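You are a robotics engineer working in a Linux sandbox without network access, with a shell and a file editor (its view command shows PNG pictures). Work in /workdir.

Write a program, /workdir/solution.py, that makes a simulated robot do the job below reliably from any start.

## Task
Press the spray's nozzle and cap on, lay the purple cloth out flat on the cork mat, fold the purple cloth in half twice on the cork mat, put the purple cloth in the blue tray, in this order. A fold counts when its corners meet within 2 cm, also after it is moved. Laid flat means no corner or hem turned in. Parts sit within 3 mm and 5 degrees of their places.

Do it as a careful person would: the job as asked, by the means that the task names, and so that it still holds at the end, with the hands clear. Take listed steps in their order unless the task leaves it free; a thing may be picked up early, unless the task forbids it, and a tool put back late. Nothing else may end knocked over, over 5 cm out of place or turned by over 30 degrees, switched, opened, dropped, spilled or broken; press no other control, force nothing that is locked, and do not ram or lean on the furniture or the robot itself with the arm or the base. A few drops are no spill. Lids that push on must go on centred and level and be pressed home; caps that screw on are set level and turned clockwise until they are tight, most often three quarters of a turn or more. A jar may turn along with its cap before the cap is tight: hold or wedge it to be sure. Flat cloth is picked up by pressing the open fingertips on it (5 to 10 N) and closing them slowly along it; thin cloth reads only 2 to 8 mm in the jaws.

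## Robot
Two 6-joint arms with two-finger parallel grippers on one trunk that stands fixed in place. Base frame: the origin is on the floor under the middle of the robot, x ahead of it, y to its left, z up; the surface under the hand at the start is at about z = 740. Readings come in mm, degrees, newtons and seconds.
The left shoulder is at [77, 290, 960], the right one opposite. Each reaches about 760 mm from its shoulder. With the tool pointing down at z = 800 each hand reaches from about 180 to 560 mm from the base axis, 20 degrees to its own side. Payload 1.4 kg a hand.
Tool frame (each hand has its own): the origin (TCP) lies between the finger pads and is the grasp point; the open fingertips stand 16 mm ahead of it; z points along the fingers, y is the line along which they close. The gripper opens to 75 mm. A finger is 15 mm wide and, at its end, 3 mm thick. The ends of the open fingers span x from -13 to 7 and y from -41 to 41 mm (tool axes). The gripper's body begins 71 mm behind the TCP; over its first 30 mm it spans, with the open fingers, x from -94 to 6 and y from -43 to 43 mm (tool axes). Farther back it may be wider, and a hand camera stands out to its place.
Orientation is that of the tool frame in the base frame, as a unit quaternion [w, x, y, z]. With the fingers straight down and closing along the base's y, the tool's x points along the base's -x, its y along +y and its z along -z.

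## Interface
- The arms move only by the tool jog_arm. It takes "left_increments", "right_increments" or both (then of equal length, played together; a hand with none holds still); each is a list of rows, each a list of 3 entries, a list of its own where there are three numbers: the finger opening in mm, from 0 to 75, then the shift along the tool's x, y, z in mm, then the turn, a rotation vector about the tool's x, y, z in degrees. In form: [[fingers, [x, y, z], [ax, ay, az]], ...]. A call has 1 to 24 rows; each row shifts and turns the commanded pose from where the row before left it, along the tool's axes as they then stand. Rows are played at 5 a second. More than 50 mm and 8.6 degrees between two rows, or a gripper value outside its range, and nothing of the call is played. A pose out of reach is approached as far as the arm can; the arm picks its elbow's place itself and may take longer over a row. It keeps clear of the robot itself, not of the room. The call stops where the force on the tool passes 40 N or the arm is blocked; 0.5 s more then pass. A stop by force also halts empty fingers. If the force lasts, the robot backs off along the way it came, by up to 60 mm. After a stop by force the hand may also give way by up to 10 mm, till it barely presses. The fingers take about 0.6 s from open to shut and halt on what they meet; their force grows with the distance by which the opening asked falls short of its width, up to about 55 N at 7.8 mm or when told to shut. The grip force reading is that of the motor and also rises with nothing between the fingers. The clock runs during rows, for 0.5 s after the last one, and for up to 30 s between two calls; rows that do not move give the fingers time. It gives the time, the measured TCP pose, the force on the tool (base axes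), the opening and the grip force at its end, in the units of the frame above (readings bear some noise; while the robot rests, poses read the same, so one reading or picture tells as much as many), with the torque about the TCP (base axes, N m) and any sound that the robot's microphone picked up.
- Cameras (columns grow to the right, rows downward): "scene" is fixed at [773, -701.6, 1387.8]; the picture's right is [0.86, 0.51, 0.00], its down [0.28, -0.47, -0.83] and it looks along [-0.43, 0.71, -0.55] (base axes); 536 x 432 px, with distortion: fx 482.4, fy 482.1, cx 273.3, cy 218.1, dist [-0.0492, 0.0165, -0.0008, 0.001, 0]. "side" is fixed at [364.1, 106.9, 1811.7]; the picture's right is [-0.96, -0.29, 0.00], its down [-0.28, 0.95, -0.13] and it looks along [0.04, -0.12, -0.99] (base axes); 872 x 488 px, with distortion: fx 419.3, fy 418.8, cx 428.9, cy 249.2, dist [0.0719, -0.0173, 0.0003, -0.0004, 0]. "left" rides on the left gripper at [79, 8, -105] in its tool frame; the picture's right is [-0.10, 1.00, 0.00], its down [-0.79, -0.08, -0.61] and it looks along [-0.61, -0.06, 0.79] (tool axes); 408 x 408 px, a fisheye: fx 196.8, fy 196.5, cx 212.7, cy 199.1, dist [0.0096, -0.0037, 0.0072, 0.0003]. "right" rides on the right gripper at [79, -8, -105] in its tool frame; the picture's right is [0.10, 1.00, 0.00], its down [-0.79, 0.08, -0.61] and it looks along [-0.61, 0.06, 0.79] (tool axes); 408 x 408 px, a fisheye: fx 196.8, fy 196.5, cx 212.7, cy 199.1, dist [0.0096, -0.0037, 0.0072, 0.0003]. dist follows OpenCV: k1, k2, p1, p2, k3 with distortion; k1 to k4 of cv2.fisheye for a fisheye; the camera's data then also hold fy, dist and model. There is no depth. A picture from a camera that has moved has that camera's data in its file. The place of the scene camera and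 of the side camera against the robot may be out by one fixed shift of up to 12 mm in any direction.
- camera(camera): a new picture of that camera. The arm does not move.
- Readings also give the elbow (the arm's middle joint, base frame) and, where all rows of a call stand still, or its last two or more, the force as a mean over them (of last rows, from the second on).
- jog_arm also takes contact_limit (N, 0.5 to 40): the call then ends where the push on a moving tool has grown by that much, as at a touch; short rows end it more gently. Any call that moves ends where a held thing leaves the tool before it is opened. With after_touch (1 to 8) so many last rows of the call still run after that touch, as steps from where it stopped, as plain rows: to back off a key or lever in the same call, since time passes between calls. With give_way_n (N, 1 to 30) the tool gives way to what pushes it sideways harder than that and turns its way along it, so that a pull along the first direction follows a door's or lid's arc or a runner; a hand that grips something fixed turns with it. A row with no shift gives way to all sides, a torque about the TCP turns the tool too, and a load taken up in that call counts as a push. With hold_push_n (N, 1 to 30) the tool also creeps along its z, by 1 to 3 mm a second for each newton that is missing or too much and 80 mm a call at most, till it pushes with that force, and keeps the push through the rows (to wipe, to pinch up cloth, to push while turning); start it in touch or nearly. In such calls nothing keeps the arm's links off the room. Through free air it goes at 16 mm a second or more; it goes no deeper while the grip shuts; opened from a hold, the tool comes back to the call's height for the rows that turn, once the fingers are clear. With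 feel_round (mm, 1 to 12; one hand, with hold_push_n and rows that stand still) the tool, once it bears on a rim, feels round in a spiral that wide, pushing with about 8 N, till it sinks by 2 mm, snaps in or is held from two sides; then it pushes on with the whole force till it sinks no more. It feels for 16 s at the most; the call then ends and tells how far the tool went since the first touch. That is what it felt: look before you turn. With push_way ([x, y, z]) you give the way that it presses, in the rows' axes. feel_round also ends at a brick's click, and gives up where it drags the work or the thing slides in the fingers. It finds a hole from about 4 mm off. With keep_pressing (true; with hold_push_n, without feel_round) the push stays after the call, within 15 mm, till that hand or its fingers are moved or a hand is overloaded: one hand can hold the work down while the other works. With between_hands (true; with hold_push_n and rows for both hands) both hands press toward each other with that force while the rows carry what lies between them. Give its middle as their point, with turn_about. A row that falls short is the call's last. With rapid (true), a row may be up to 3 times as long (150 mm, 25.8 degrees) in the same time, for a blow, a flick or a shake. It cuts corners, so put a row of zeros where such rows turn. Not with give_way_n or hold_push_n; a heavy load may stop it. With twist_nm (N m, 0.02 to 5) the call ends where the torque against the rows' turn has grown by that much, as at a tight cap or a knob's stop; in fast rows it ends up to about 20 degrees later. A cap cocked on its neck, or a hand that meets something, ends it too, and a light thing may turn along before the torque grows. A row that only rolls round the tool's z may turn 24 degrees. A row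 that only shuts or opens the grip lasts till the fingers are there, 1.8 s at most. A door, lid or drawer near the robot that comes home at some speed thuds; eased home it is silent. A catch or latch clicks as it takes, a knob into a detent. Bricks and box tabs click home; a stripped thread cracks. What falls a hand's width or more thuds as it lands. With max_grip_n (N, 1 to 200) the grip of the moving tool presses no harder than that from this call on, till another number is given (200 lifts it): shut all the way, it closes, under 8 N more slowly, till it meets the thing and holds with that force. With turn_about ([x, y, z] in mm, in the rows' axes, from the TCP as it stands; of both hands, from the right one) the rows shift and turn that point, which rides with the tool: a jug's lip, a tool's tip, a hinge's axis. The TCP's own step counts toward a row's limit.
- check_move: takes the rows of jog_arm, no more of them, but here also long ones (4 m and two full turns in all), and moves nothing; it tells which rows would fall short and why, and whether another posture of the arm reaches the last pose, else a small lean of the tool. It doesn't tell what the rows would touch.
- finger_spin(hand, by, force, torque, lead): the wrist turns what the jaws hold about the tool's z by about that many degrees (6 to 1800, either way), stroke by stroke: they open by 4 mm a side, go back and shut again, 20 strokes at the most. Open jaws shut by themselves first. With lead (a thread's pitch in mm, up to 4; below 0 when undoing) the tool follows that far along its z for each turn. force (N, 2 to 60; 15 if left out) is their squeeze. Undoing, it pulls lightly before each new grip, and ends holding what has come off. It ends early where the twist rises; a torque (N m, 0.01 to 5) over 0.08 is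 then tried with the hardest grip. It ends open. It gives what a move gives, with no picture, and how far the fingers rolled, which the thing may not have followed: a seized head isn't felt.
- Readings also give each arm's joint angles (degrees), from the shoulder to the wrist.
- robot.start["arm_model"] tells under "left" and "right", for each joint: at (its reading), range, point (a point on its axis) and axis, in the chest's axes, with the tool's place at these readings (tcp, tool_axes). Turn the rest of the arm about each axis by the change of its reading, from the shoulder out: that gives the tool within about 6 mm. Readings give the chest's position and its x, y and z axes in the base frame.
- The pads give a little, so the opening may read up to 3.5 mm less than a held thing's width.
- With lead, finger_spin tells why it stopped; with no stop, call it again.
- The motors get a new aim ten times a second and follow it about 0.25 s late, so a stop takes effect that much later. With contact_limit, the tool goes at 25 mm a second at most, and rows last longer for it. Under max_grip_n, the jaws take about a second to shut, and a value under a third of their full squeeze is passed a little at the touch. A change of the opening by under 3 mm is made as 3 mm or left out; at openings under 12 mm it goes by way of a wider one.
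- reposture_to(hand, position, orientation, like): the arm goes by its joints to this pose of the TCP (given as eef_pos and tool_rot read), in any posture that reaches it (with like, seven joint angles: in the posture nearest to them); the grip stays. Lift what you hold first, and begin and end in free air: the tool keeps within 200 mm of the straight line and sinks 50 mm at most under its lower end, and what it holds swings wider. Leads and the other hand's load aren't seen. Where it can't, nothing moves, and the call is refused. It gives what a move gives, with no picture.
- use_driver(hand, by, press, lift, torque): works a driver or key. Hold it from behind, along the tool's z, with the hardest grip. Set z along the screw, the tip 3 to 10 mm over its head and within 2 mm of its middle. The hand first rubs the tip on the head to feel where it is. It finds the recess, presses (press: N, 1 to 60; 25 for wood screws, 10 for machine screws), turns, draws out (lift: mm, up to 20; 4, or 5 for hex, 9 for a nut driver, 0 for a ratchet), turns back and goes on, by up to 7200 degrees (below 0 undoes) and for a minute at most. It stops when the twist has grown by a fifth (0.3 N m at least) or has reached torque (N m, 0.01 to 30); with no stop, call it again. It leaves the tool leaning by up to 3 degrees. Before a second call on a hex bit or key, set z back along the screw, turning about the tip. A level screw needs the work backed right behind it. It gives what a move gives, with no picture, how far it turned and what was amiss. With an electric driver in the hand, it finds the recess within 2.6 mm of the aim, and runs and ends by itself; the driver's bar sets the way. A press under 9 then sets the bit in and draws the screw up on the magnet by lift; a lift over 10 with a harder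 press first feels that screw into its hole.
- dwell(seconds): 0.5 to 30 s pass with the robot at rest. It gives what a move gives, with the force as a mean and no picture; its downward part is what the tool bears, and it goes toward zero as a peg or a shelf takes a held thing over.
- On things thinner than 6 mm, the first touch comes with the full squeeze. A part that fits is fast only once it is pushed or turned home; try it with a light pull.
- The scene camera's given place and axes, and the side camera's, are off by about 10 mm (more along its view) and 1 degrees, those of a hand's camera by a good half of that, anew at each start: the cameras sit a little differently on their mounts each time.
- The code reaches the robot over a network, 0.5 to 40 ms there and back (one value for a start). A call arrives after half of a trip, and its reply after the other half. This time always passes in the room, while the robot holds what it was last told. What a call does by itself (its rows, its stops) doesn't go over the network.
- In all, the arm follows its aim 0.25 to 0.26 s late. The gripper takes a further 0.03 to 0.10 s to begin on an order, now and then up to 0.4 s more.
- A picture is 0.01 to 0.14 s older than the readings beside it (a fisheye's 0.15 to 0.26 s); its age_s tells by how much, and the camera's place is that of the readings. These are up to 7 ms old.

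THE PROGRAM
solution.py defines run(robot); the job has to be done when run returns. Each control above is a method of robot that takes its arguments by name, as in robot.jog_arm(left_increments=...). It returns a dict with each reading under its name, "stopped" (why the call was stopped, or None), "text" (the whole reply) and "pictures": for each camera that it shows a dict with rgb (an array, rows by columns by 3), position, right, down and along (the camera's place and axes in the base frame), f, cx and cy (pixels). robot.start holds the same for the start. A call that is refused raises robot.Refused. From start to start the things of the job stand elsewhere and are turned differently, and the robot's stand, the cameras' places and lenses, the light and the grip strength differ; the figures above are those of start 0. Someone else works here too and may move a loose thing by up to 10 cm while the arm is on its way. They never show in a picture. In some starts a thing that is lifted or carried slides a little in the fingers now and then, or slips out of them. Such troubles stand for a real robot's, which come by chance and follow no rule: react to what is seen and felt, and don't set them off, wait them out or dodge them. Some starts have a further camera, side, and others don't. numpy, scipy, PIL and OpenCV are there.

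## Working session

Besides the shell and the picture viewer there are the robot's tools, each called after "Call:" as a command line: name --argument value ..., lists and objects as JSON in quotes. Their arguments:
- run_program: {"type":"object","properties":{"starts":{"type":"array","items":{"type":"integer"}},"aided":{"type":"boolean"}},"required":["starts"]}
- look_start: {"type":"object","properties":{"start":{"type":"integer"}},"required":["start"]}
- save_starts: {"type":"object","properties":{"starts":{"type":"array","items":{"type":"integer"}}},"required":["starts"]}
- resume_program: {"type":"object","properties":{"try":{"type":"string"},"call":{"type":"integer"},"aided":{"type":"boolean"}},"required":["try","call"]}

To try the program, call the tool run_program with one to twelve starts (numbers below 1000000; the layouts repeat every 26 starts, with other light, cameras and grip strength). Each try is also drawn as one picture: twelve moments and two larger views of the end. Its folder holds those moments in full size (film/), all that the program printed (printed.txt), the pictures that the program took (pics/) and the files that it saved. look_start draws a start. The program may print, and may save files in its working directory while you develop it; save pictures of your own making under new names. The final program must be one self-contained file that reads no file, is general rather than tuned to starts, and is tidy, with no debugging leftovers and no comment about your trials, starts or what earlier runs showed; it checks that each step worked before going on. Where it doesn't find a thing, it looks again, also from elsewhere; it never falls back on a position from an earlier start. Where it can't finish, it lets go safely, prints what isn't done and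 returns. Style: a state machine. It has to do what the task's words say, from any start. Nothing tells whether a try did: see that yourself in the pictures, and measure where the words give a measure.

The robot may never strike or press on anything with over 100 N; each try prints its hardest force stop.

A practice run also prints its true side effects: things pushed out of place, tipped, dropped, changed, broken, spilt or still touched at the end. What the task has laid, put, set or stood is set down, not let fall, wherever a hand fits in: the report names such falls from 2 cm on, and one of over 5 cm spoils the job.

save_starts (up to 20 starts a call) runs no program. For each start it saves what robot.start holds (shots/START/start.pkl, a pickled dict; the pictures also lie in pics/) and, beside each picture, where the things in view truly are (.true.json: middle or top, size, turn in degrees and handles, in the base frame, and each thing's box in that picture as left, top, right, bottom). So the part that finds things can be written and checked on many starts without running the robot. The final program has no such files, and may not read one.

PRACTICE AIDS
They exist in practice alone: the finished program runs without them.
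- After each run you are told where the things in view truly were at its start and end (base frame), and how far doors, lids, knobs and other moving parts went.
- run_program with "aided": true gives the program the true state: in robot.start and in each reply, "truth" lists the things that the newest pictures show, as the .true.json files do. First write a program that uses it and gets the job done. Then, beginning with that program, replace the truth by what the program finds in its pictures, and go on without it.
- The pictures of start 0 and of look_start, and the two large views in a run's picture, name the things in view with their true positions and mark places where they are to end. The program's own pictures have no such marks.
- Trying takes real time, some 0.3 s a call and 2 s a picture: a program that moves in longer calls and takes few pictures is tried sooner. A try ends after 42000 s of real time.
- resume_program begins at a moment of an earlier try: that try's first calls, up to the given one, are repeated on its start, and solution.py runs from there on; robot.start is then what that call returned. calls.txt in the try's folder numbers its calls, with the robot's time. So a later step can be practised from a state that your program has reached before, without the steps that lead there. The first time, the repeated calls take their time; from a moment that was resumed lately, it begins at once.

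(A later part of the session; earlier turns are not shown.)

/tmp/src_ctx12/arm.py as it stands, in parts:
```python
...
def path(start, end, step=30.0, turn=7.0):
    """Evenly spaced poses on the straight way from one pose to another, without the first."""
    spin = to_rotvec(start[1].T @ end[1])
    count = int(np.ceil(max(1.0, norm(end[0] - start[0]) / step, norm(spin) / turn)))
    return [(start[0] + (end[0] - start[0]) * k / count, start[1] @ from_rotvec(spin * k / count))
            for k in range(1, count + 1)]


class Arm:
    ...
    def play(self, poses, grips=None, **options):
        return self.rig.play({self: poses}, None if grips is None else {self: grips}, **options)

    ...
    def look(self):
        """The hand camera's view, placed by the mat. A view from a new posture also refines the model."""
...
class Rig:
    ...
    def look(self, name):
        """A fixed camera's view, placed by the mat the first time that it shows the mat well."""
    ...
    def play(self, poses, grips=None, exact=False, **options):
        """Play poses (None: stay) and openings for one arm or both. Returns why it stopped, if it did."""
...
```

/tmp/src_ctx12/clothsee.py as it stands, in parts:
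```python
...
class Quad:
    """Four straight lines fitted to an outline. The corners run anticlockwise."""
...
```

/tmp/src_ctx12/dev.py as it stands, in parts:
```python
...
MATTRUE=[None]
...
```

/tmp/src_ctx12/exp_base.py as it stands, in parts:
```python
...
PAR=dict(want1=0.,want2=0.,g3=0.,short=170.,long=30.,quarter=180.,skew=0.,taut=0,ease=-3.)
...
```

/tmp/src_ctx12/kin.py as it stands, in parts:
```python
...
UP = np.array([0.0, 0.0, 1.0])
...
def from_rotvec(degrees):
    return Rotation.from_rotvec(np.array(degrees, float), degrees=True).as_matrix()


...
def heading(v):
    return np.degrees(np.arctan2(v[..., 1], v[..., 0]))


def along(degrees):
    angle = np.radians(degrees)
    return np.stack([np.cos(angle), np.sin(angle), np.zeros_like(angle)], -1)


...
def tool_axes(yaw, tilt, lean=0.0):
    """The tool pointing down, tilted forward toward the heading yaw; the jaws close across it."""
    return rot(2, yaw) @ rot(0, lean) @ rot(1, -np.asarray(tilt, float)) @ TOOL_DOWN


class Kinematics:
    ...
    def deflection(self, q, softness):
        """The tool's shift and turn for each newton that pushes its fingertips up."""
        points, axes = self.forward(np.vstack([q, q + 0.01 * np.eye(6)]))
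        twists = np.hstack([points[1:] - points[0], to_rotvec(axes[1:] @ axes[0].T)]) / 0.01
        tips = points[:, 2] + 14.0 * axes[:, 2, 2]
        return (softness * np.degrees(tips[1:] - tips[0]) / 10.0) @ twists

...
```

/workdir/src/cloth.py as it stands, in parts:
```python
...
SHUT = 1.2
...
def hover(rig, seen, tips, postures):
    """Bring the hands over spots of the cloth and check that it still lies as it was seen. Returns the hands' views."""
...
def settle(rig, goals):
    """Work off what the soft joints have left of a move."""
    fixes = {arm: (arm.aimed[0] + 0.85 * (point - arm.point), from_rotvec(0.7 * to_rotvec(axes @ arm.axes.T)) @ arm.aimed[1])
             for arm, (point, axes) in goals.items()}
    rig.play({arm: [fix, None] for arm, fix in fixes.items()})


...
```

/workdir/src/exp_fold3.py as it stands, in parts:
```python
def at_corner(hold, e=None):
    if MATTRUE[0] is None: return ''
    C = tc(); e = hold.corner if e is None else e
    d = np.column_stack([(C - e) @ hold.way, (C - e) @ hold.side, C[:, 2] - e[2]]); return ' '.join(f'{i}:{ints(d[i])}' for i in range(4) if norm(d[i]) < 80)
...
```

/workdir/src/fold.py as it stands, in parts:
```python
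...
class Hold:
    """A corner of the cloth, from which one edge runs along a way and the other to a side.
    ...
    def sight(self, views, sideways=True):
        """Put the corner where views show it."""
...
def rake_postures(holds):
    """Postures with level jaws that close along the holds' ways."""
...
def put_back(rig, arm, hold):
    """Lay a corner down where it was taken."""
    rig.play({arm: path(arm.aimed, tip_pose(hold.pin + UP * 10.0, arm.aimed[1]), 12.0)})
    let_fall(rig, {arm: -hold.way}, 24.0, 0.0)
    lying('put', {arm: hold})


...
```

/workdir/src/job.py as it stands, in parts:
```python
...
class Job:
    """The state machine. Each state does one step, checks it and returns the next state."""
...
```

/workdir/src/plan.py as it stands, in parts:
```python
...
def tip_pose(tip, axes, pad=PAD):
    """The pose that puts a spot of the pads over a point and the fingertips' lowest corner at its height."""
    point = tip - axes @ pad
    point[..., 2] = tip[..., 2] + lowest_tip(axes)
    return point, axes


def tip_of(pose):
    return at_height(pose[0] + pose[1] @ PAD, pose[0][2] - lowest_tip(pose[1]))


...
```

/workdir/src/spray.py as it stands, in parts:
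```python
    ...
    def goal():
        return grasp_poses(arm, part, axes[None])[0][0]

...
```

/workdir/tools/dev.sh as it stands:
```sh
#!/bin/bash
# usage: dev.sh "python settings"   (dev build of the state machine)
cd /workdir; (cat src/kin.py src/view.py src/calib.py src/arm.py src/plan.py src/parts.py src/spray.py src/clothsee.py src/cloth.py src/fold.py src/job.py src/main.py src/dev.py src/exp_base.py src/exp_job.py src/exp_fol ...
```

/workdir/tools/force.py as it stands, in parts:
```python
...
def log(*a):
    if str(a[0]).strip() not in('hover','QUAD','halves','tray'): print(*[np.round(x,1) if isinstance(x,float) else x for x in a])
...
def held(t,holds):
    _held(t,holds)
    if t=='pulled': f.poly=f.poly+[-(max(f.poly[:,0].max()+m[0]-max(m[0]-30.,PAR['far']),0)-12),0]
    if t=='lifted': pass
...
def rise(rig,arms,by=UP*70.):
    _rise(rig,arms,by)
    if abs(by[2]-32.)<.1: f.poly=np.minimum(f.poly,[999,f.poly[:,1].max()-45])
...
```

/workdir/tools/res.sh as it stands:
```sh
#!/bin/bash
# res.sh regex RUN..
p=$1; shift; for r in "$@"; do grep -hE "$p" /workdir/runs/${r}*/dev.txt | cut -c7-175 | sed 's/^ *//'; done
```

```bash
cd /workdir && grep -h CHECKPOINT runs/048_start3/dev.txt runs/090_start3/dev.txt runs/094_start9/dev.txt runs/094_start16/dev.txt runs/094_start6/dev.txt; head -5 runs/090_start3/dev.txt | cut -c1-200; tools/res.sh 'MISS1' 094 093 | cut -c1-150; nproc; cat tools/force.py
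```

```text
[214] CHECKPOINT fold_first t 334.3 call 214
[259] CHECKPOINT fold_second t 391.4 call 259
[318] CHECKPOINT stow_cloth t 476.1 call 318
[265] CHECKPOINT take_end t 393.7 call 265
[281] CHECKPOINT fold_second t 411.6 call 281
[264] CHECKPOINT fold_first t 454.3 call 264
[304] CHECKPOINT take_end t 509.4 call 304
[372] CHECKPOINT stow_cloth t 585.3 call 372
[263] CHECKPOINT fold_first t 430.9 call 263
[303] CHECKPOINT take_end t 484.9 call 303
[373] CHECKPOINT stow_cloth t 571.4 call 373
[139] CHECKPOINT fold_first t 207.6 call 139
[193] CHECKPOINT take_end t 276.5 call 193
[615] CHECKPOINT fold_first t 983.9 call 615
[219] STATE fold_first 336.9
[223]    hover left (0, 28) 0.0
[223]    corner [-2,2] 0:[-1,1,1]
[227]    rake [('l', 20.0, (0, 28), '[3,2,2]', 1.7, 0)]
[229]     taken l w1.7 (0, 28, -3) 0:[-1,-14,1]
MISS1 [[0,3],[1,2]] ['[27,11,-11]', '[-14,1,-4]']
MISS1 [[3,2],[0,1]] ['[-4,6,-12]', '[153,-21,-1]']
MISS1 [[0,3],[1,2]] ['[-18,6,0]', '[-11,1,-8]']
MISS1 [[3,2],[0,1]] ['[2,-2,-9]', '[-2,-3,-2]']
MISS1 [[3,0],[2,1]] ['[-2,2,-6]', '[-8,-5,-6]']
MISS1 [[3,2],[0,1]] ['[-19,2,-17]', '[-24,-10,5]']
MISS1 [[2,3],[1,0]] ['[-31,13,17]', '[2,-4,0]']
MISS1 [[0,1],[3,2]] ['[-11,13,-3]', '[-9,2,0]']
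MISS1 [[3,0],[2,1]] ['[5,3,-8]', '[7,-1,-6]']
MISS1 [[2,1],[3,0]] ['[-32,15,-6]', '[-25,-1,-9]']
MISS1 [[2,1],[3,0]] ['[-6,9,-2]', '[2,-2,-3]']
MISS1 [[1,0],[2,3]] ['[-6,1,0]', '[6,1,4]']
MISS1 [[2,3],[1,0]] ['[0,5,0]', '[5,1,0]']
2
# usage: force.py layout state flat|strip|stripx|quarter [PAR overrides]  : one state against the fake robot
exec(open('/workdir/tools/fake.py').read())
import sys
print=builtins.print
def log(*a):
    if str(a[0]).strip() not in('hover','QUAD','halves','tray'): print(*[np.round(x,1) if isinstance(x,float) else x for x in a])
def rel(tag,arms,way,wish): print('   ',tag,int(angle_between(arms[0].axes,wish)),end='')
def show(*a): pass
def spy(t): pass
def mark(*a): pass
def rect(c,hx,hy,yaw=0): return (np.array([[hx,hy],[-hx,hy],[-hx,-hy],[hx,-hy]])@rot(2,yaw)[:2,:2].T+c[:2])
_held=held
def held(t,holds):
    _held(t,holds)
    if t=='pulled': f.poly=f.poly+[-(max(f.poly[:,0].max()+m[0]-max(m[0]-30.,PAR['far']),0)-12),0]
    if t=='lifted': pass
_rise=rise
def rise(rig,arms,by=UP*70.):
    _rise(rig,arms,by)
    if abs(by[2]-32.)<.1: f.poly=np.minimum(f.poly,[999,f.poly[:,1].max()-45])
if len(sys.argv)>4: PAR.update(eval(sys.argv[4]))
for n in map(int,sys.argv[1].split(',')):
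    f,job=make(n,[[0,0]]*4); rig=job.rig; m=rig.mat.centre; print('=====',n,m)
    f.poly=dict(flat=rect(work_place(rig)-m,148,148,2),strip=rect(np.clip(vec(460.,-70.,743.)-m,[-8,10,0],[8,10,0]),148,73,-28),s52=rect(vec(452.,-27.,743.)-m,148,73,-28),stripy=rect(vec(max(m[0]-18,PAR['far'])-74-m[0],work_place(rig)[1]-m[1],0),74,146,1),stripx=rect(vec(-25,0,0),148,73,-2),
      quarter=rect(vec(max(m[0]-18,PAR['far'])-74-m[0],work_place(rig)[1]-m[1]-73,0),73,73,0))[sys.argv[3]]
    job.rig.tray=Tray(m+[195,330,0],0.); job.seen=survey(rig); [step(getattr(job,n)) for n in sys.argv[2].split(',')]
```

```bash
cd /workdir && grep -hE "STATE|rake|taken|lifted|under|put|corner|laid|down|MISS|arc|pulled|far " runs/090_start3/dev.txt | cut -c1-190 | head -50
```

```text
[219] STATE fold_first 336.9
[223]    corner [-2,2] 0:[-1,1,1]
[227]    rake [('l', 20.0, (0, 28), '[3,2,2]', 1.7, 0)]
[229]     taken l w1.7 (0, 28, -3) 0:[-1,-14,1]
[233]     put l w24.1 (1, 28, -2) 0:[5,-2,1]
[239]    corner [10,0] 1:[2,-6,4]
[239]    corner [2,12] 2:[2,3,1]
[243]    rake [('l', 21.0, (-89, 12), '[-3,2,4]', 1.7, 9), ('r', 21.0, (90, 12), '[-5,-2,1]', 7.3, 9)]
[245]     taken l w1.7 (-88, 12, 0) 1:[-1,-20,8] r w1.7 (89, 12, -1) 2:[0,-12,11]
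[247]     pulled l w1.7 (-89, 13, 0) 1:[1,-20,9] r w1.7 (90, 13, 0) 2:[1,-12,11]
[248]     far l w1.7 (-89, 13, 0) 0:[1,5,1] r w1.7 (90, 13, 0) 3:[5,-3,3]
[251]    corner [1,6] 0:[1,-1,1]
[253]    corner [6,-2] 3:[1,-1,3]
[256]     down l w1.7 (-85, 11, -15) 0:[-4,1,1] 1:[2,-3,17] r w1.7 (86, 11, 15) 2:[9,1,24] 3:[1,-2,3]
[258] TEXT left hand out of reach, approached as far as the arm can: row 2 (row 2: joint 4 at its end (1 is at the shoulder); short by 9.0 mm and 0.0 degrees)
[259]     laid l w24.4 (-85, 12, -15) 0:[-3,1,1] 1:[-5,-2,13] r w24.4 (86, 11, 15) 2:[0,-1,10] 3:[1,-4,1]
[259] STATE check_first 388.4
[264]    MISS1 [[0,1],[3,2]] ['[-2,-3,-12]', '[-1,-3,-9]']
[265] STATE take_end 393.7
[265]    corner [0,-4] 2:[3,2,10] 3:[0,2,1]
[269]    corner [0,-2] 0:[3,7,1] 1:[0,5,13]
[273]    rake [('r', 20.0, (-3, 38), '[1,-1,1]', 2.5, 4)]
[275]     taken r w2.5 (-2, 38, -2) 0:[-1,-3,-2] 1:[-2,-4,-2]
[279]    under 0.0 0.3
[280]     lifted r w2.5 (-2, 38, -2) 0:[-2,-3,-2] 1:[-2,-4,-2]
[281] STATE fold_second 411.6
[283]     arc w2.5 1 0:[-3,-2,-3] 1:[-3,-3,-4] | 2:[9,-4,6] 3:[0,2,1]
[285]     arc w2.5 1 0:[-2,-2,-4] 1:[-2,-4,-5] | 2:[10,-4,7] 3:[1,2,1]
[287]     arc w2.5 1 0:[-3,-1,-5] 1:[-4,-3,-6] | 2:[10,-4,7] 3:[1,2,1]
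[289]     arc w2.5 2 0:[-4,-2,-4] 1:[-4,-3,-5] | 2:[10,-4,7] 3:[1,2,1]
[291]     arc w2.5 2 0:[-4,-2,-3] 1:[-4,-3,-4] | 2:[10,-4,6] 3:[1,2,1]
[293]     arc w2.5 1 0:[-5,-1,-2] 1:[-6,-2,-2] 2:[8,-15,-14] 3:[16,-8,-18] | 0:[23,9,17] 1:[24,8,17] 2:[10,-5,5] 3:[1,2,1]
[295]     down r w2.5 (-18, 18, 40) 0:[23,14,12] 1:[24,13,12] 2:[10,-6,3] 3:[1,2,1]
[298]     laid r w19.6 (-18, 18, 40) 0:[-7,3,9] 1:[-11,4,10] 2:[9,-5,5] 3:[1,2,1]
[298] STATE check_second 427.1
[303]    MISS2 fold2 max 22 first ['[1,4,-1]', '[-7,-7,-4]'] second ['[2,8,-8]', '[10,19,-5]']
```

```bash
cd /workdir && for r in 089_start3 093_start6 093_start11 093_start13 093_start0 094_start9 094_start16 094_start6 094_start10 094_start13; do echo "== $r"; grep -hE "STATE (fold_first|take_end|fold_second)|rake \[\('[lr]', [0-9.]*, \(-?[0-9]{1,2}, [0-9]*\), [^)]*\)\]|lifted|put |laid r w[0-9.]* \(-?[0-9]*, [0-9]*, -?[0-9]*\)" runs/$r/dev.txt | cut -c7-150 | sed 's/^ *//' | head -16; done
```

```text
== 089_start3
STATE fold_first 336.9
rake [('l', 20.0, (0, 28), '[2,4,4]', 2.0, 1)]
put l w24.1 (0, 28, -2) 0:[0,-1,1]
STATE fold_second 392.3
rake [('r', 20.0, (-2, 38), '[-2,1,1]', 1.1, 4)]
lifted r w1.1 (-1, 39, -2) 0:[-23,-12,-42] 1:[-2,-1,9]
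put r w24.4 (-1, 39, -2) 0:[0,0,1] 1:[4,2,17]
rake [('r', 24.0, (-2, 38), '[3,1,1]', 3.4, 4)]
lifted r w3.4 (0, 38, -3) 0:[-2,-14,-1] 1:[-3,-3,28]
laid r w19.9 (-34, 24, 51) 0:[33,-6,20] 1:[7,-1,32] 2:[5,2,4] 3:[7,1,1]
== 093_start6
STATE fold_first 521.5
STATE take_end 560.8
rake [('r', 20.0, (1, 20), '[-5,2,1]', 2.6, 9)]
lifted r w2.6 (0, 21, -1) 2:[-2,-1,7] 3:[-2,-4,15]
STATE fold_second 578.5
laid r w20.3 (-2, 5, 40) 0:[1,6,4] 1:[4,1,5] 2:[16,4,16] 3:[8,2,11]
== 093_start11
STATE fold_first 667.8
rake [('l', 20.0, (1, 30), '[1,3,1]', 1.8, 1)]
put l w24.1 (4, 30, -3) 2:[2,-1,6]
rake [('l', 23.0, (-89, 12), '[1,1,3]', 2.2, 5)]
STATE take_end 738.1
rake [('r', 20.0, (0, 22), '[-5,2,-1]', 1.9, 7)]
lifted r w1.9 (-1, 23, -2) 1:[-1,-3,10] 2:[-28,-12,-32]
put r w23.8 (-1, 24, -1) 1:[-6,-3,10] 2:[-6,3,3]
rake [('r', 24.0, (0, 20), '[-2,-2,-1]', 7.0, 6)]
lifted r w7.0 (0, 20, -2) 1:[-5,-10,18] 2:[-25,-18,-33]
put r w23.8 (0, 20, -1) 1:[0,-11,16] 2:[1,-2,1]
rake [('r', 28.0, (0, 20), '[-2,-1,0]', 4.2, 6)]
lifted r w4.2 (0, 20, -2) 1:[-4,-21,19] 2:[-3,-12,-1]
STATE fold_second 799.9
laid r w19.9 (-3, 4, 40) 0:[14,-18,1] 1:[21,-19,22] 2:[25,1,24] 3:[2,3,1]
== 093_start13
STATE fold_first 783.6
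rake [('l', 20.0, (2, 28), '[1,1,0]', 1.7, 2)]
put l w23.5 (3, 26, -1) 1:[5,2,9]
rake [('r', 23.0, (89, 12), '[-7,-2,1]', 1.7, 7)]
STATE take_end 855.4
rake [('r', 20.0, (1, 15), '[-3,0,2]', 2.6, 7)]
lifted r w2.6 (0, 15, -2) 0:[-3,-13,14] 1:[-3,-1,-2]
STATE fold_second 873.4
laid r w20.3 (-9, 17, 11) 0:[3,-1,11] 1:[28,6,19] 2:[5,3,9] 3:[20,-6,5]
== 093_start0
STATE fold_first 525.1
rake [('l', 20.0, (0, 25), '[3,1,1]', 1.7, 1)]
put l w23.6 (1, 25, -2) 2:[5,3,11]
STATE take_end 583.2
rake [('r', 20.0, (0, 28), '[-8,1,1]', 1.9, 7)]
lifted r w1.7 (-2, 29, 1) 1:[-2,-9,6] 2:[-24,22,-33]
STATE fold_second 601.0
laid r w19.9 (-41, 27, 37) 0:[7,-10,2] 1:[10,7,23] 3:[1,29,1]
== 094_start9
STATE fold_first 454.3
STATE take_end 509.4
rake [('r', 20.0, (0, 33), '[-3,-1,2]', 1.6, 6)]
lifted r w1.6 (0, 33, -1) 0:[-2,-6,3] 3:[-20,-13,-40]
put r w24.2 (1, 33, -1) 0:[7,1,13] 3:[-1,0,1]
rake [('r', 22.0, (0, 33), '[-3,3,1]', 2.3, 6)]
lifted r w2.3 (1, 34, -2) 0:[-3,-12,18] 3:[-2,-9,-2]
STATE fold_second 550.2
laid r w20.3 (-6, 18, 24) 0:[3,-6,8] 1:[29,-4,2] 2:[9,1,1] 3:[18,-2,21]
rake [('l', 40.0, (3, 33), '[9,-1,4]', 3.5, 1)]
== 094_start16
STATE fold_first 430.9
STATE take_end 484.9
rake [('r', 20.0, (0, 35), '[-2,3,1]', 2.3, 5)]
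lifted r w2.3 (1, 37, -1) 0:[-2,-10,6] 3:[-21,-11,-38]
put r w24.2 (1, 37, -1) 0:[7,-6,13] 3:[2,-4,3]
rake [('r', 22.0, (0, 35), '[-1,2,1]', 2.5, 4)]
lifted r w2.5 (1, 37, -2) 0:[-3,-12,24] 3:[-14,-5,-6]
STATE fold_second 526.1
laid r w20.0 (5, 22, -11) 0:[-4,1,23] 1:[18,-6,4] 2:[1,12,5] 3:[24,5,26]
rake [('l', 40.0, (2, 12), '[1,0,1]', 6.0, 4)]
== 094_start6
STATE fold_first 207.6
STATE take_end 276.5
rake [('r', 23.0, (3, 20), '[-6,4,2]', 1.8, 7)]
lifted r w1.8 (1, 22, -1) 0:[-27,2,-39] 1:[-2,-6,19]
put r w23.7 (2, 22, 0) 0:[-4,8,1] 1:[-10,-5,2]
rake [('r', 25.0, (3, 18), '[-12,4,2]', 2.3, 7)]
lifted r w2.3 (2, 19, 0) 0:[-21,-8,-38] 1:[-10,-12,-11]
put r w24.2 (2, 19, 0) 0:[-3,3,1] 1:[7,4,2]
rake [('r', 27.0, (3, 18), '[-5,1,2]', 3.6, 9)]
lifted r w3.6 (2, 18, -1) 0:[-2,-9,-2] 1:[-3,-12,6]
STATE fold_second 338.9
laid r w20.3 (4, 3, 3) 0:[7,11,17] 1:[-14,1,14] 2:[34,-42,1] 3:[11,9,1]
STATE fold_first 983.9
== 094_start10
STATE fold_first 681.9
rake [('l', 20.0, (2, 35), '[4,2,1]', 1.8, 3)]
put l w24.2 (5, 35, -2) 0:[6,-3,1]
rake [('r', 25.0, (91, 7), '[-3,-1,1]', 2.1, 5)]
STATE take_end 767.0
rake [('r', 23.0, (-3, 40), '[1,1,0]', 2.3, 3)]
lifted r w2.3 (-1, 41, -2) 0:[-29,6,-39] 3:[-3,-12,-1]
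put r w24.2 (-1, 41, -2) 0:[-1,15,1] 3:[1,-5,1]
rake [('r', 25.0, (-3, 40), '[2,1,0]', 1.8, 2)]
lifted r w1.8 (-2, 41, -2) 0:[-32,3,-44] 3:[-2,-12,27]
put r w23.9 (-2, 42, -1) 0:[-2,14,1] 3:[-7,-10,8]
rake [('r', 27.0, (-3, 40), '[-1,2,-1]', 3.6, 4)]
lifted r w2.3 (-2, 41, -2) 0:[-2,-3,13] 3:[-1,-22,31]
STATE fold_second 830.9
laid r w19.8 (7, 26, -21) 0:[-9,17,14] 1:[7,9,1] 2:[16,-19,1] 3:[-13,-5,-2]
== 094_start13
STATE fold_first 461.0
rake [('l', 23.0, (-93, 12), '[3,1,2]', 2.0, 1)]
STATE take_end 529.0
rake [('r', 23.0, (0, 22), '[-6,4,3]', 3.8, 7)]
lifted r w2.0 (-1, 24, 0) 2:[-3,-4,15] 3:[-23,-9,-44]
put r w24.1 (-1, 25, 0) 2:[-7,2,13] 3:[0,-4,1]
rake [('r', 25.0, (0, 22), '[-5,-1,1]', 3.2, 7)]
lifted r w3.2 (0, 23, -1) 2:[-2,-15,30] 3:[-12,-11,-2]
STATE fold_second 569.9
laid r w20.3 (0, 8, -2) 0:[9,6,4] 1:[34,-8,3] 2:[-14,-12,4] 3:[28,-7,19]
```

```bash
cd /workdir
cat > src/exp_diag.py <<'E'

def rake2(rig, arm, hold, posture, dip, push, chunks, lead=2.0, ease=True):
    way = hold.way
    def pose(opening, height, ahead=0.0, share=1.0):
        axes = from_rotvec(np.cross(way, UP) * np.degrees(share * dip / max(opening, 16.0))) @ posture
        return tip_pose(hold.pin + way * (ahead - opening / 2.0) + UP * (height - dip / 2.0), axes)
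    def command(goal, force):
        give = arm.kin.deflection(arm.q, arm.LINK_GIVE + arm.MOTOR_GIVE) * -force
        return goal[0] + aim - hov[0] + give[:3], from_rotvec(give[3:]) @ aim_axes @ hov[1].T @ goal[1]
    first = hold.depth + hold.OUTSIDE
    hov = pose(first, 16.0)
    rig.play({arm: path(arm.aimed, hov, 15.0) + [None]}, {arm: [first]})
    for _ in range(2): settle(rig, {arm: hov})
    aim, aim_axes = arm.aimed
    rows = [(first, height, 0.0, 1.0, push * share) for height, share in zip([7.0] + [2.0] * 5, (0.0, 0.0, 0.5, 1.0, 1.0, 1.0))]
    for k, opening in enumerate(np.linspace(first, SHUT, 10)[1:]):
        share = np.interp(opening, (4.0, 16.0), (0.25, 1.0))
        rows.append((opening, 2.0, lead * min(k + 1, 3) * share, share, push * share))
    cmds = [command(pose(*row[:4]), row[4]) for row in rows]
    cuts = [0] + list(chunks) + [len(rows)]
    for a, b in zip(cuts, cuts[1:]):
        rig.play({arm: cmds[a:b] + [None] * (3 if b == len(rows) else 0)}, {arm: [row[0] for row in rows[a:b]]}, exact=True, max_grip_n=200.0)
        if MATTRUE[0] is None: continue
        rig.look('scene')
        tip = tip_of(arm.pose); y = arm.axes[:, 1] * np.sign(arm.axes[:, 1] @ way)
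        r, p = (tip + s * y * arm.width / 2 - hold.corner for s in (-1, 1))
        log('    step w', arm.width, 'rake', round(r @ way, 1), round(r[2], 1), 'pin', round(p @ way, 1), round(p[2], 1), 'F', round(arm.force @ way), round(arm.force[2]), at_corner(hold))

def trial(self):
    rig = self.rig
    for side, end, o in PAR['sites']:
        arm = rig.left if side == 'l' else rig.right
        hold = Hold(Quad(self.seen), along(-90.0 if end == 'l' else 90.0), along(180.0), o.get('depth', 20.0))
        hold.INSET = o.get('inset', 14.0); hold.OUTSIDE = o.get('out', 10.0)
        log('SITE', side, end, o)
        spots, postures = rake_postures({arm: hold})
        if 'tilt' in o: postures = {arm: tool_axes(heading(-postures[arm][:, 0]), o['tilt'])}
        hold.sight(self.seen.views + [hover(rig, self.seen, spots, postures)[arm]])
        rake2(rig, arm, hold, postures[arm], o.get('dip', 2.4), o.get('push', 10.0), o.get('chunks', (6, 9, 11, 13)), o.get('lead', 2.0))
        rise(rig, [arm], UP * 30.0 + hold.way * 8.0)
        held('lifted', {arm: hold})
        put_back(rig, arm, hold)
Job.trial = trial
E
EXTRA=src/exp_diag.py tools/dev.sh "FORCE='trial';TMAX=600;NOREC=1;PAR.update(sites=[('r','r',dict(tilt=25.)),('l','l',dict(tilt=5.,dip=1.5,push=20.))])" && tools/py tools/force.py 3 trial stripy 2>&1 | tail -8
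```

```text
   corner [0,1] 
    lifted (0, 24, 2) 345
    put (0, 24, 2)
SITE l l {'tilt': 5.0, 'dip': 1.5, 'push': 20.0}
   corner [0,2] 
    lifted (1, 5, -1) 288
    put (1, 5, -1)
>> trial -> None cpu 0.7
```

Call:
resume_program --try "090_start3" --call 265 --aided true

```text
start 3: the program ran to its end; ended at 439 s after 51 calls; force stops 0; side effects: none; picture: runs/095_start3/film.png
truly, at the start (base frame, mm): screen spray bottle middle [352.0, -407.0, 797.0], turned -98.0 degrees; black spray nozzle middle [435.0, -234.0, 748.0], turned -66.0 degrees; teal spray cap middle [425.0, -281.0, 753.0], turned -25.0 degrees; purple cloth middle [435.0, 336.0, 760.0], its own corners [[512.0, 374.0, 743.0], [502.0, 288.0, 742.0], [373.0, 289.0, 741.0], [401.0, 379.0, 793.0]], 24% lying open; cork mat top [488.0, -20.0, 743.0], turned -90.0 degrees; blue tray top [683.0, 310.0, 744.0], turned -90.0 degrees; new display middle [441.0, -406.0, 755.0], turned -90.0 degrees; cracked display middle [508.0, -557.0, 775.0], turned -90.0 degrees; blue keypad cover middle [508.0, -583.0, 777.0], turned -90.0 degrees; small parts board middle [513.0, -406.0, 746.0], turned -90.0 degrees
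truly, at the end (base frame, mm): screen spray bottle middle [352.0, -407.0, 797.0], turned -98.0 degrees; black spray nozzle middle [435.0, -234.0, 748.0], turned -66.0 degrees; teal spray cap middle [425.0, -281.0, 753.0], turned -25.0 degrees; purple cloth middle [401.0, -11.0, 747.0], its own corners [[475.0, 131.0, 744.0], [481.0, 127.0, 754.0], [461.0, -156.0, 759.0], [466.0, -149.0, 745.0]], 49% lying open; cork mat top [488.0, -20.0, 743.0], turned -90.0 degrees; blue tray top [683.0, 310.0, 744.0], turned -90.0 degrees; blue tray middle [683.0, 310.0, 755.0], turned -90.0 degrees; new display middle [441.0, -406.0, 755.0], turned -90.0 degrees; small parts board middle [513.0, -406.0, 746.0], turned -90.0 degrees; cracked display middle [508.0, -557.0, 775.0], turned -90.0 degrees; blue keypad cover middle [508.0, -583.0, 777.0], turned -90.0 degrees
```

```bash
cd /workdir; cut -c7-170 runs/095_start3/dev.txt | head -40
```

```text
STATE trial 396.4
SITE r r {'tilt': 25.0}
   hover right (-3, 25) 0.0
   corner [0,-4] 2:[3,2,10] 3:[0,2,1]
    step w 30.2 rake -10.3 -1.1 pin 19.8 1.2 F 0 13 2:[2,4,7] 3:[-1,3,1]
    step w 20.4 rake -1.8 -1.0 pin 18.5 0.6 F -3 12 2:[2,4,11] 3:[-4,5,1]
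    step w 14.6 rake 2.5 -0.6 pin 17.0 0.7 F -3 12 2:[8,5,14] 3:[-3,5,1]
STOP jog_arm stopped in row 2 (right hand): the held thing left the tool; the commanded pose is now the measured one
    step w 7.3 rake 13.4 2.0 pin 20.7 2.5 F -1 3 2:[18,2,17] 3:[11,3,1]
    step w 2.0 rake 21.3 2.4 pin 23.3 2.5 F -1 2 2:[22,-2,18] 3:[13,5,1]
    lifted r w2.0 (-3, 25, 3) 2:[-1,-15,14] 3:[-23,-14,-30]
    put r w24.1 (-4, 25, 3) 2:[0,2,16] 3:[8,-2,1]
SITE l l {'tilt': 5.0, 'dip': 1.5, 'push': 20.0}
   hover left (-3, 5) 0.0
   corner [1,-3] 0:[1,7,1] 1:[3,3,9]
    step w 30.2 rake -9.5 -2.8 pin 20.6 -1.1 F -1 16 0:[-1,8,1] 1:[2,3,4]
    step w 20.2 rake 1.3 -2.7 pin 21.5 -1.3 F -3 21 0:[1,8,1] 1:[2,3,5]
    step w 13.2 rake 8.4 -2.0 pin 21.5 -0.9 F -2 18 0:[8,9,1] 1:[9,4,6]
STOP jog_arm stopped in row 2 (left hand): the held thing left the tool; the commanded pose is now the measured one
    step w 7.0 rake 14.0 0.7 pin 21.0 1.1 F 0 5 0:[14,5,2] 1:[14,3,15]
    step w 2.5 rake 15.9 0.2 pin 18.4 0.3 F -2 6 0:[16,5,2] 1:[16,3,16]
    lifted l w2.5 (-4, 4, -1) 0:[-2,-11,-1] 1:[-1,-13,13]
    put l w23.8 (-3, 4, -1) 0:[-1,7,1] 1:[2,1,11]
END 438.6 {'finding the mat': 1, 'finding the tray': 1, 'laying the cloth flat': 6, 'folding the cloth': 1}
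```

```bash
cd /workdir && EXTRA=src/exp_diag.py tools/dev.sh "FORCE='trial';TMAX=600;NOREC=1;PAR.update(sites=[('r','r',dict(tilt=25.,dip=2.4,push=22.,chunks=(10,))),('l','l',dict(tilt=25.,dip=1.5,push=22.,chunks=(10,))),('r','r',dict(tilt=2.,dip=2.,push=10.,inset=65.,chunks=(10,))),('l','l',dict(tilt=25.,dip=3.5,push=22.,inset=65.,chunks=(10,)))])" && tools/py tools/force.py 3 trial stripy 2>&1 | tail -1
```

```text
>> trial -> None cpu 1.3
```

Call:
resume_program --try "090_start3" --call 265 --aided true

```text
start 3: the program ran to its end; ended at 474 s after 73 calls; force stops 0; side effects: none; picture: runs/096_start3/film.png
truly, at the start (base frame, mm): screen spray bottle middle [352.0, -407.0, 797.0], turned -98.0 degrees; black spray nozzle middle [435.0, -234.0, 748.0], turned -66.0 degrees; teal spray cap middle [425.0, -281.0, 753.0], turned -25.0 degrees; purple cloth middle [435.0, 336.0, 760.0], its own corners [[512.0, 374.0, 743.0], [502.0, 288.0, 742.0], [373.0, 289.0, 741.0], [401.0, 379.0, 793.0]], 24% lying open; cork mat top [488.0, -20.0, 743.0], turned -90.0 degrees; blue tray top [683.0, 310.0, 744.0], turned -90.0 degrees; new display middle [441.0, -406.0, 755.0], turned -90.0 degrees; cracked display middle [508.0, -557.0, 775.0], turned -90.0 degrees; blue keypad cover middle [508.0, -583.0, 777.0], turned -90.0 degrees; small parts board middle [513.0, -406.0, 746.0], turned -90.0 degrees
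truly, at the end (base frame, mm): screen spray bottle middle [352.0, -407.0, 797.0], turned -98.0 degrees; black spray nozzle middle [435.0, -234.0, 748.0], turned -66.0 degrees; teal spray cap middle [425.0, -281.0, 753.0], turned -25.0 degrees; purple cloth middle [406.0, -12.0, 748.0], its own corners [[484.0, 130.0, 744.0], [490.0, 120.0, 757.0], [456.0, -160.0, 755.0], [453.0, -161.0, 744.0]], 46% lying open; cork mat top [488.0, -20.0, 743.0], turned -90.0 degrees; blue tray top [683.0, 310.0, 744.0], turned -90.0 degrees; new display middle [441.0, -406.0, 755.0], turned -90.0 degrees; blue tray middle [683.0, 310.0, 755.0], turned -90.0 degrees; small parts board middle [513.0, -406.0, 746.0], turned -90.0 degrees; cracked display middle [508.0, -557.0, 775.0], turned -90.0 degrees; blue keypad cover middle [508.0, -583.0, 777.0], turned -90.0 degrees
```

```bash
cd /workdir; grep -vE "hover|STATE|END" runs/096_start3/dev.txt | cut -c7-150 | head -40
```

```text
SITE r r {'tilt': 25.0, 'dip': 2.4, 'push': 22.0, 'chunks': (10,)}
   corner [0,-4] 2:[4,2,10] 3:[1,2,1]
STOP jog_arm stopped in row 10 (right hand): the held thing left the tool; the commanded pose is now the measured one
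    step w 16.8 rake -0.7 -1.6 pin 16.0 0.0 F -3 17 2:[4,6,14] 3:[-5,6,1]
    step w 8.1 rake 6.5 -0.8 pin 14.6 -0.9 F -5 22 2:[9,8,19] 3:[-3,7,1]
    lifted r w2.0 (-2, 23, -1) 2:[0,-19,11] 3:[-8,-10,-3]
    put r w23.8 (-2, 23, -1) 2:[-1,2,14] 3:[-4,8,6]
SITE l l {'tilt': 25.0, 'dip': 1.5, 'push': 22.0, 'chunks': (10,)}
   corner [5,-3] 0:[-3,8,1] 1:[6,1,7]
    step w 15.7 rake 6.1 -3.7 pin 21.7 -2.5 F -5 27 0:[2,12,1] 1:[9,4,13]
    step w 2.2 rake 18.0 0.2 pin 20.2 0.3 F -2 8 0:[12,16,1] 1:[17,-2,16]
    lifted l w2.2 (-2, 25, -2) 0:[-13,-5,-4] 1:[-2,-15,14]
    put l w24.4 (-1, 25, -2) 0:[-1,6,1] 1:[8,-4,10]
SITE r r {'tilt': 2.0, 'dip': 2.0, 'push': 10.0, 'inset': 65.0, 'chunks': (10,)}
   corner [0,-4] 2:[-3,3,14] 3:[-4,6,5]
STOP jog_arm stopped in row 10 (right hand): the held thing left the tool; the commanded pose is now the measured one
    step w 16.2 rake 0.6 0.2 pin 16.7 1.5 F -1 4 2:[14,11,26] 3:[-6,9,4]
    step w 2.5 rake 18.2 2.7 pin 20.7 2.8 F -1 4 2:[0,17,23] 3:[-3,19,7]
    lifted r w2.5 (-2, 2, 3) 2:[-14,-55,11] 3:[-21,-48,6]
    put r w24.4 (-3, 1, 2) 2:[-3,6,14] 3:[-7,10,1]
SITE l l {'tilt': 25.0, 'dip': 3.5, 'push': 22.0, 'inset': 65.0, 'chunks': (10,)}
   corner [10,-2] 0:[-6,6,1] 1:[6,-6,11]
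    step w 17.6 rake -9.9 -3.4 pin 7.5 -1.2 F -6 30 0:[-8,2,1] 1:[-1,-8,12]
    step w 4.2 rake 17.5 3.2 pin 21.7 3.4 F -2 4 0:[-9,-1,1] 1:[0,-5,14]
    lifted l w1.7 (-2, 25, -4) 0:[-32,-65,-30] 1:[-24,-65,-15]
    put l w24.4 (0, 26, -4) 0:[-9,-2,1] 1:[1,-9,14]
```

```bash
cd /workdir && for r in 094_start9 094_start16 094_start13 093_start13 093_start11; do echo "== $r"; awk '/STATE take_end/{f=1} f&&/MISS2/{exit} f' runs/$r/dev.txt | grep -E "corner|lifted|arc|down|laid|lean" | cut -c7-150 | sed 's/^ *//' | awk 'NR==1||/lifted|arc|down|laid/' | tail -11; done
```

```text
== 094_start9
DRAW fold2 {'depth2': 20.0, 'lean2': 40.0}
lifted r w1.6 (0, 33, -1) 0:[-2,-6,3] 3:[-20,-13,-40]
lifted r w2.3 (1, 34, -2) 0:[-3,-12,18] 3:[-2,-9,-2]
arc w2.3 1 0:[5,-13,16] 3:[-2,-8,-3] | 1:[30,-2,10] 2:[10,1,3]
arc w2.3 2 0:[12,-9,14] 3:[1,-7,-3] | 1:[31,-2,10] 2:[10,1,3]
arc w2.3 1 0:[13,-8,12] 3:[2,-8,-4] | 1:[31,-2,10] 2:[9,1,3]
arc w2.3 2 0:[14,-10,13] 3:[1,-9,-2] | 1:[31,-2,10] 2:[10,1,3]
arc w2.3 1 0:[13,-13,11] 1:[9,-71,-34] 3:[-1,-9,-3] | 1:[31,-2,10] 2:[10,1,3]
arc w2.3 0 0:[7,-17,11] 1:[-6,-15,-14] 2:[13,-11,-12] 3:[-6,-7,-3] | 0:[15,-5,27] 1:[28,-3,2] 2:[9,1,4] 3:[28,5,13]
down r w2.3 (-11, 15, 40) 0:[14,-3,25] 1:[28,-4,1] 2:[9,1,4] 3:[26,6,12]
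laid r w20.3 (-6, 18, 24) 0:[3,-6,8] 1:[29,-4,2] 2:[9,1,1] 3:[18,-2,21]
== 094_start16
DRAW fold2 {'depth2': 20.0, 'lean2': 20.0}
lifted r w2.3 (1, 37, -1) 0:[-2,-10,6] 3:[-21,-11,-38]
lifted r w2.5 (1, 37, -2) 0:[-3,-12,24] 3:[-14,-5,-6]
arc w2.5 1 0:[4,-15,21] 3:[-16,-5,-1] | 1:[17,2,8] 2:[1,14,5]
arc w2.5 1 0:[11,-12,19] 3:[-12,-9,-6] | 1:[17,2,9] 2:[1,14,5]
arc w2.5 0 0:[12,-12,19] 3:[-12,-10,-4] | 1:[17,2,8] 2:[1,14,5]
arc w2.5 1 0:[10,-13,19] 3:[-14,-8,-5] | 1:[17,2,8] 2:[1,14,5]
arc w2.5 1 0:[7,-16,20] 2:[39,-57,-38] 3:[-16,-6,-3] | 1:[17,1,8] 2:[1,14,5]
arc w2.5 1 0:[0,-18,20] 1:[3,-21,-14] 2:[19,-4,-10] 3:[-16,1,-4] | 0:[20,-1,35] 1:[17,-4,1] 2:[1,13,5] 3:[36,18,11]
down r w2.5 (-1, 21, 5) 0:[21,-4,34] 1:[18,-6,1] 2:[1,11,5] 3:[37,15,10]
laid r w20.0 (5, 22, -11) 0:[-4,1,23] 1:[18,-6,4] 2:[1,12,5] 3:[24,5,26]
== 094_start13
DRAW fold2 {'depth2': 23.0, 'lean2': 20.0}
lifted r w2.0 (-1, 24, 0) 2:[-3,-4,15] 3:[-23,-9,-44]
lifted r w3.2 (0, 23, -1) 2:[-2,-15,30] 3:[-12,-11,-2]
arc w3.2 1 2:[8,-17,25] 3:[-11,-9,-9] | 0:[9,6,6] 1:[34,-7,3]
arc w3.2 1 2:[17,-11,23] 3:[-7,-13,-7] | 0:[9,6,6] 1:[35,-7,5]
arc w3.2 0 2:[18,-10,23] 3:[-5,-14,-4] | 0:[9,6,6] 1:[35,-7,3]
arc w3.2 1 2:[16,-13,24] 3:[-9,-12,-5] | 0:[9,6,6] 1:[35,-7,3]
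arc w3.2 1 0:[34,-61,-37] 2:[12,-17,24] 3:[-12,-10,-4] | 0:[9,6,6] 1:[35,-7,3]
arc w3.2 1 0:[14,-6,-10] 1:[-11,-19,-11] 2:[3,-21,24] 3:[-16,-7,-1] | 0:[9,6,6] 1:[34,-7,5] 2:[20,-9,40] 3:[39,5,15]
down r w3.2 (-2, 8, 15) 0:[9,6,6] 1:[34,-7,4] 2:[20,-8,38] 3:[38,6,13]
laid r w20.3 (0, 8, -2) 0:[9,6,4] 1:[34,-8,3] 2:[-14,-12,4] 3:[28,-7,19]
== 093_start13
corner [4,-1] 2:[4,4,14] 3:[3,10,10]
lifted r w2.6 (0, 15, -2) 0:[-3,-13,14] 1:[-3,-1,-2]
arc w2.6 1 0:[6,-13,11] 1:[-2,-1,-2] | 2:[7,7,15] 3:[24,-3,7]
arc w2.6 1 0:[12,-9,9] 1:[-1,-2,-2] | 2:[7,8,16] 3:[24,-2,8]
arc w2.6 1 0:[13,-7,9] 1:[-1,-1,-1] | 2:[7,8,16] 3:[24,-3,7]
arc w2.6 1 0:[12,-10,9] 1:[-3,-1,-1] | 2:[7,8,15] 3:[24,-3,7]
arc w2.6 1 0:[9,-11,9] 1:[-3,-1,0] 2:[38,-60,-28] | 2:[7,7,15] 3:[24,-3,7]
arc w2.6 34 0:[5,-12,15] 1:[0,-1,0] 2:[25,-5,-6] 3:[10,-15,-14] | 0:[25,-2,34] 1:[31,9,19] 2:[6,5,13] 3:[21,-5,5]
down r w2.6 (-9, 16, 12) 0:[21,2,30] 1:[28,12,15] 2:[5,4,11] 3:[20,-5,6]
laid r w20.3 (-9, 17, 11) 0:[3,-1,11] 1:[28,6,19] 2:[5,3,9] 3:[20,-6,5]
== 093_start11
lifted r w1.9 (-1, 23, -2) 1:[-1,-3,10] 2:[-28,-12,-32]
lifted r w7.0 (0, 20, -2) 1:[-5,-10,18] 2:[-25,-18,-33]
lifted r w4.2 (0, 20, -2) 1:[-4,-21,19] 2:[-3,-12,-1]
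arc w4.2 1 1:[8,-22,15] 2:[1,-11,-4] | 0:[14,-17,3] 3:[2,3,1]
arc w4.0 1 1:[19,-16,12] 2:[3,-9,-5] | 0:[14,-17,3] 3:[2,3,1]
arc w4.0 1 1:[21,-15,12] 2:[4,-9,-5] | 0:[14,-17,3] 3:[2,3,1]
arc w4.0 2 1:[19,-17,12] 2:[2,-10,-4] | 0:[14,-17,3] 3:[2,3,1]
arc w4.0 2 1:[14,-20,13] 2:[-2,-10,-2] | 0:[14,-17,3] 1:[38,39,58] 3:[2,3,1]
arc w4.0 0 0:[20,-29,-15] 1:[5,-24,13] 2:[-6,-9,0] 3:[32,-8,-15] | 0:[14,-18,1] 1:[29,-13,29] 2:[40,2,16] 3:[2,3,1]
down r w4.0 (-3, 4, 40) 0:[14,-18,1] 1:[28,-11,29] 2:[40,4,15] 3:[2,3,1]
laid r w19.9 (-3, 4, 40) 0:[14,-18,1] 1:[21,-19,22] 2:[25,1,24] 3:[2,3,1]
```

```bash
cd /workdir && for r in 094_start* 093_start{0,6,11,13}; do :; done; for d in runs/094_start* runs/093_start{0,6,11,13}; do awk -v r=$(basename $d) '/STATE fold_first/{f=1; print "== " r} f&&/MISS1/{print; f=0} f&&/(taken l.* r |pulled|down|laid l|FAILED)/' $d/dev.txt | cut -c1-175 | sed 's/^\[[0-9]*\] *//; s/ (-\?[0-9]*, -\?[0-9]*, -\?[0-9]*)//g' | grep -v taken; done | head -80
```

```text
== 094_start0
pulled l w1.7 3:[1,-5,-1] r w1.9 2:[1,-17,7]
down l w1.7 0:[-6,1,1] 3:[10,13,10] r w1.9 1:[0,2,1] 2:[11,-2,18]
laid l w23.6 0:[-5,0,2] 3:[22,11,13] r w24.3 1:[0,1,1] 2:[-14,0,5]
MISS1 [[0,3],[1,2]] ['[27,11,-11]', '[-14,1,-4]']
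== 094_start0
pulled l w1.5 2:[1,-7,10] r w0.8 
down l w1.7 2:[6,8,22] 3:[2,-5,-2] r w0.8 0:[1,-1,1]
laid l w24.3 2:[-1,1,10] 3:[3,-5,-2] r w23.6 0:[1,-1,1]
MISS1 [[3,2],[0,1]] ['[-4,6,-12]', '[153,-21,-1]']
== 094_start0
pulled l w2.1 3:[0,-19,4] r w1.5 2:[0,-11,9]
down l w2.1 0:[1,-4,9] 3:[12,-2,15] r w1.5 1:[-20,5,8] 2:[15,4,19]
laid l w23.6 0:[0,-5,3] 3:[1,-3,17] r w23.6 1:[-20,5,7] 2:[-22,3,8]
== 094_start10
pulled l w1.6 3:[3,0,14] r w2.1 2:[2,-7,6]
down l w1.6 0:[-1,0,1] 3:[13,11,26] r w2.1 1:[4,-1,1] 2:[18,6,16]
laid l w23.9 0:[-2,-1,1] 3:[-20,5,1] r w24.2 1:[0,-1,1] 2:[-11,-2,9]
MISS1 [[0,3],[1,2]] ['[-18,6,0]', '[-11,1,-8]']
== 094_start13
pulled l w2.0 2:[1,-12,9] r w1.7 1:[1,-6,13]
down l w2.0 2:[16,0,19] 3:[3,-3,1] r w1.7 0:[0,1,6] 1:[7,12,24]
laid l w23.8 2:[5,-5,10] 3:[3,-3,1] r w23.5 0:[0,1,6] 1:[-2,4,8]
MISS1 [[3,2],[0,1]] ['[2,-2,-9]', '[-2,-3,-2]']
== 094_start16
pulled l w1.6 0:[1,-9,13] r w1.8 1:[-1,-14,8]
down l w1.6 0:[9,4,24] 3:[2,-3,3] r w1.8 1:[11,3,21] 2:[-1,-1,7]
laid l w23.9 0:[0,-2,7] 3:[2,-4,1] r w24.4 1:[-9,3,11] 2:[-1,-2,5]
MISS1 [[3,0],[2,1]] ['[-2,2,-6]', '[-8,-5,-6]']
== 094_start18
pulled l w2.4 2:[0,-13,-7] r w1.8 1:[1,-1,13]
down l w2.4 2:[18,2,5] 3:[-3,-3,1] r w1.8 0:[2,-4,4] 1:[9,13,24]
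laid l w23.8 2:[-21,-3,18] 3:[-2,-4,1] r w24.4 0:[1,-3,6] 1:[-23,8,1]
MISS1 [[3,2],[0,1]] ['[-19,2,-17]', '[-24,-10,5]']
== 094_start20
pulled l w2.3 3:[2,-6,8] r w0.9 0:[1,-13,10]
down l w2.3 2:[4,-12,12] 3:[13,9,21] r w0.6 0:[13,1,20] 1:[1,-3,9]
laid l w24.4 2:[7,-8,18] 3:[-24,6,1] r w23.8 0:[2,0,11] 1:[0,-4,11]
MISS1 [[2,3],[1,0]] ['[-31,13,17]', '[2,-4,0]']
== 094_start20
pulled l w1.4 3:[1,-14,-2] r w1.7 2:[1,-8,3]
down l w1.4 0:[2,-16,3] 3:[9,2,10] r w1.7 1:[1,2,1] 2:[14,8,14]
laid l w23.8 0:[3,-16,1] 3:[3,-1,24] r w24.4 1:[2,2,1] 2:[31,1,20]
== 094_start6
pulled l w2.6 1:[1,-1,14] r w1.8 2:[1,-4,4]
down l w2.6 0:[1,0,1] 1:[13,14,26] r w1.8 2:[14,9,14] 3:[2,2,3]
laid l w23.9 0:[1,0,1] 1:[-10,13,4] r w23.7 2:[-8,0,1] 3:[1,2,1]
MISS1 [[0,1],[3,2]] ['[-11,13,-3]', '[-9,2,0]']
== 094_start6
pulled l w1.8 2:[1,-8,0] r w1.8 1:[1,-1,2]
down l w1.8 2:[13,4,11] 3:[5,-7,7] r w1.8 0:[-1,-3,4] 1:[12,13,13]
laid l w23.7 2:[4,-3,10] 3:[5,-8,6] r w24.4 0:[-2,-2,6] 1:[4,9,23]
== 094_start9
pulled l w1.6 0:[1,-13,-2] r w1.2 1:[2,-8,2]
down l w1.6 0:[14,3,6] 3:[0,-3,2] r w1.2 1:[15,6,10] 2:[-1,-1,3]
laid l w24.2 0:[8,-2,9] 3:[3,-5,1] r w23.8 1:[6,1,9] 2:[-1,0,3]
MISS1 [[3,0],[2,1]] ['[5,3,-8]', '[7,-1,-6]']
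== 093_start0
pulled l w0.8 1:[1,-9,-2] r w2.3 0:[0,-13,2]
down l w0.8 1:[18,5,9] 2:[4,-5,6] r w2.3 0:[21,1,13] 3:[-2,2,1]
laid l w23.6 1:[-28,9,10] 2:[4,-6,4] r w23.9 0:[-28,3,10] 3:[-3,2,1]
MISS1 [[2,1],[3,0]] ['[-32,15,-6]', '[-25,-1,-9]']
== 093_start6
pulled l w1.6 3:[2,-2,-1] r w1.3 0:[0,-12,5]
down l w1.3 2:[1,0,10] 3:[9,12,13] r w1.3 0:[10,1,16] 1:[3,2,7]
laid l w24.4 2:[0,-2,9] 3:[0,3,9] r w24.4 0:[7,0,6] 1:[2,1,6]
MISS1 [[2,3],[1,0]] ['[0,5,0]', '[5,1,0]']
== 093_start11
pulled l w2.2 1:[2,-3,10] r w1.6 0:[0,-12,-2]
down l w2.2 1:[11,13,22] 2:[0,-2,5] r w1.6 0:[11,1,12] 3:[-1,-3,1]
laid l w23.7 1:[-6,7,6] 2:[0,-2,4] r w24.1 0:[2,0,4] 3:[0,-3,1]
MISS1 [[2,1],[3,0]] ['[-6,9,-2]', '[2,-2,-3]']
== 093_start13
pulled l w1.7 0:[1,-19,-4] r w1.7 3:[1,-2,10]
down l w1.7 0:[10,-4,10] 1:[4,-2,9] r w1.7 2:[5,7,18] 3:[14,14,16]
laid l w23.5 0:[-2,-3,4] 1:[4,-4,4] r w24.4 2:[-1,5,14] 3:[5,4,10]
MISS1 [[1,0],[2,3]] ['[-6,1,0]', '[6,1,4]']
```

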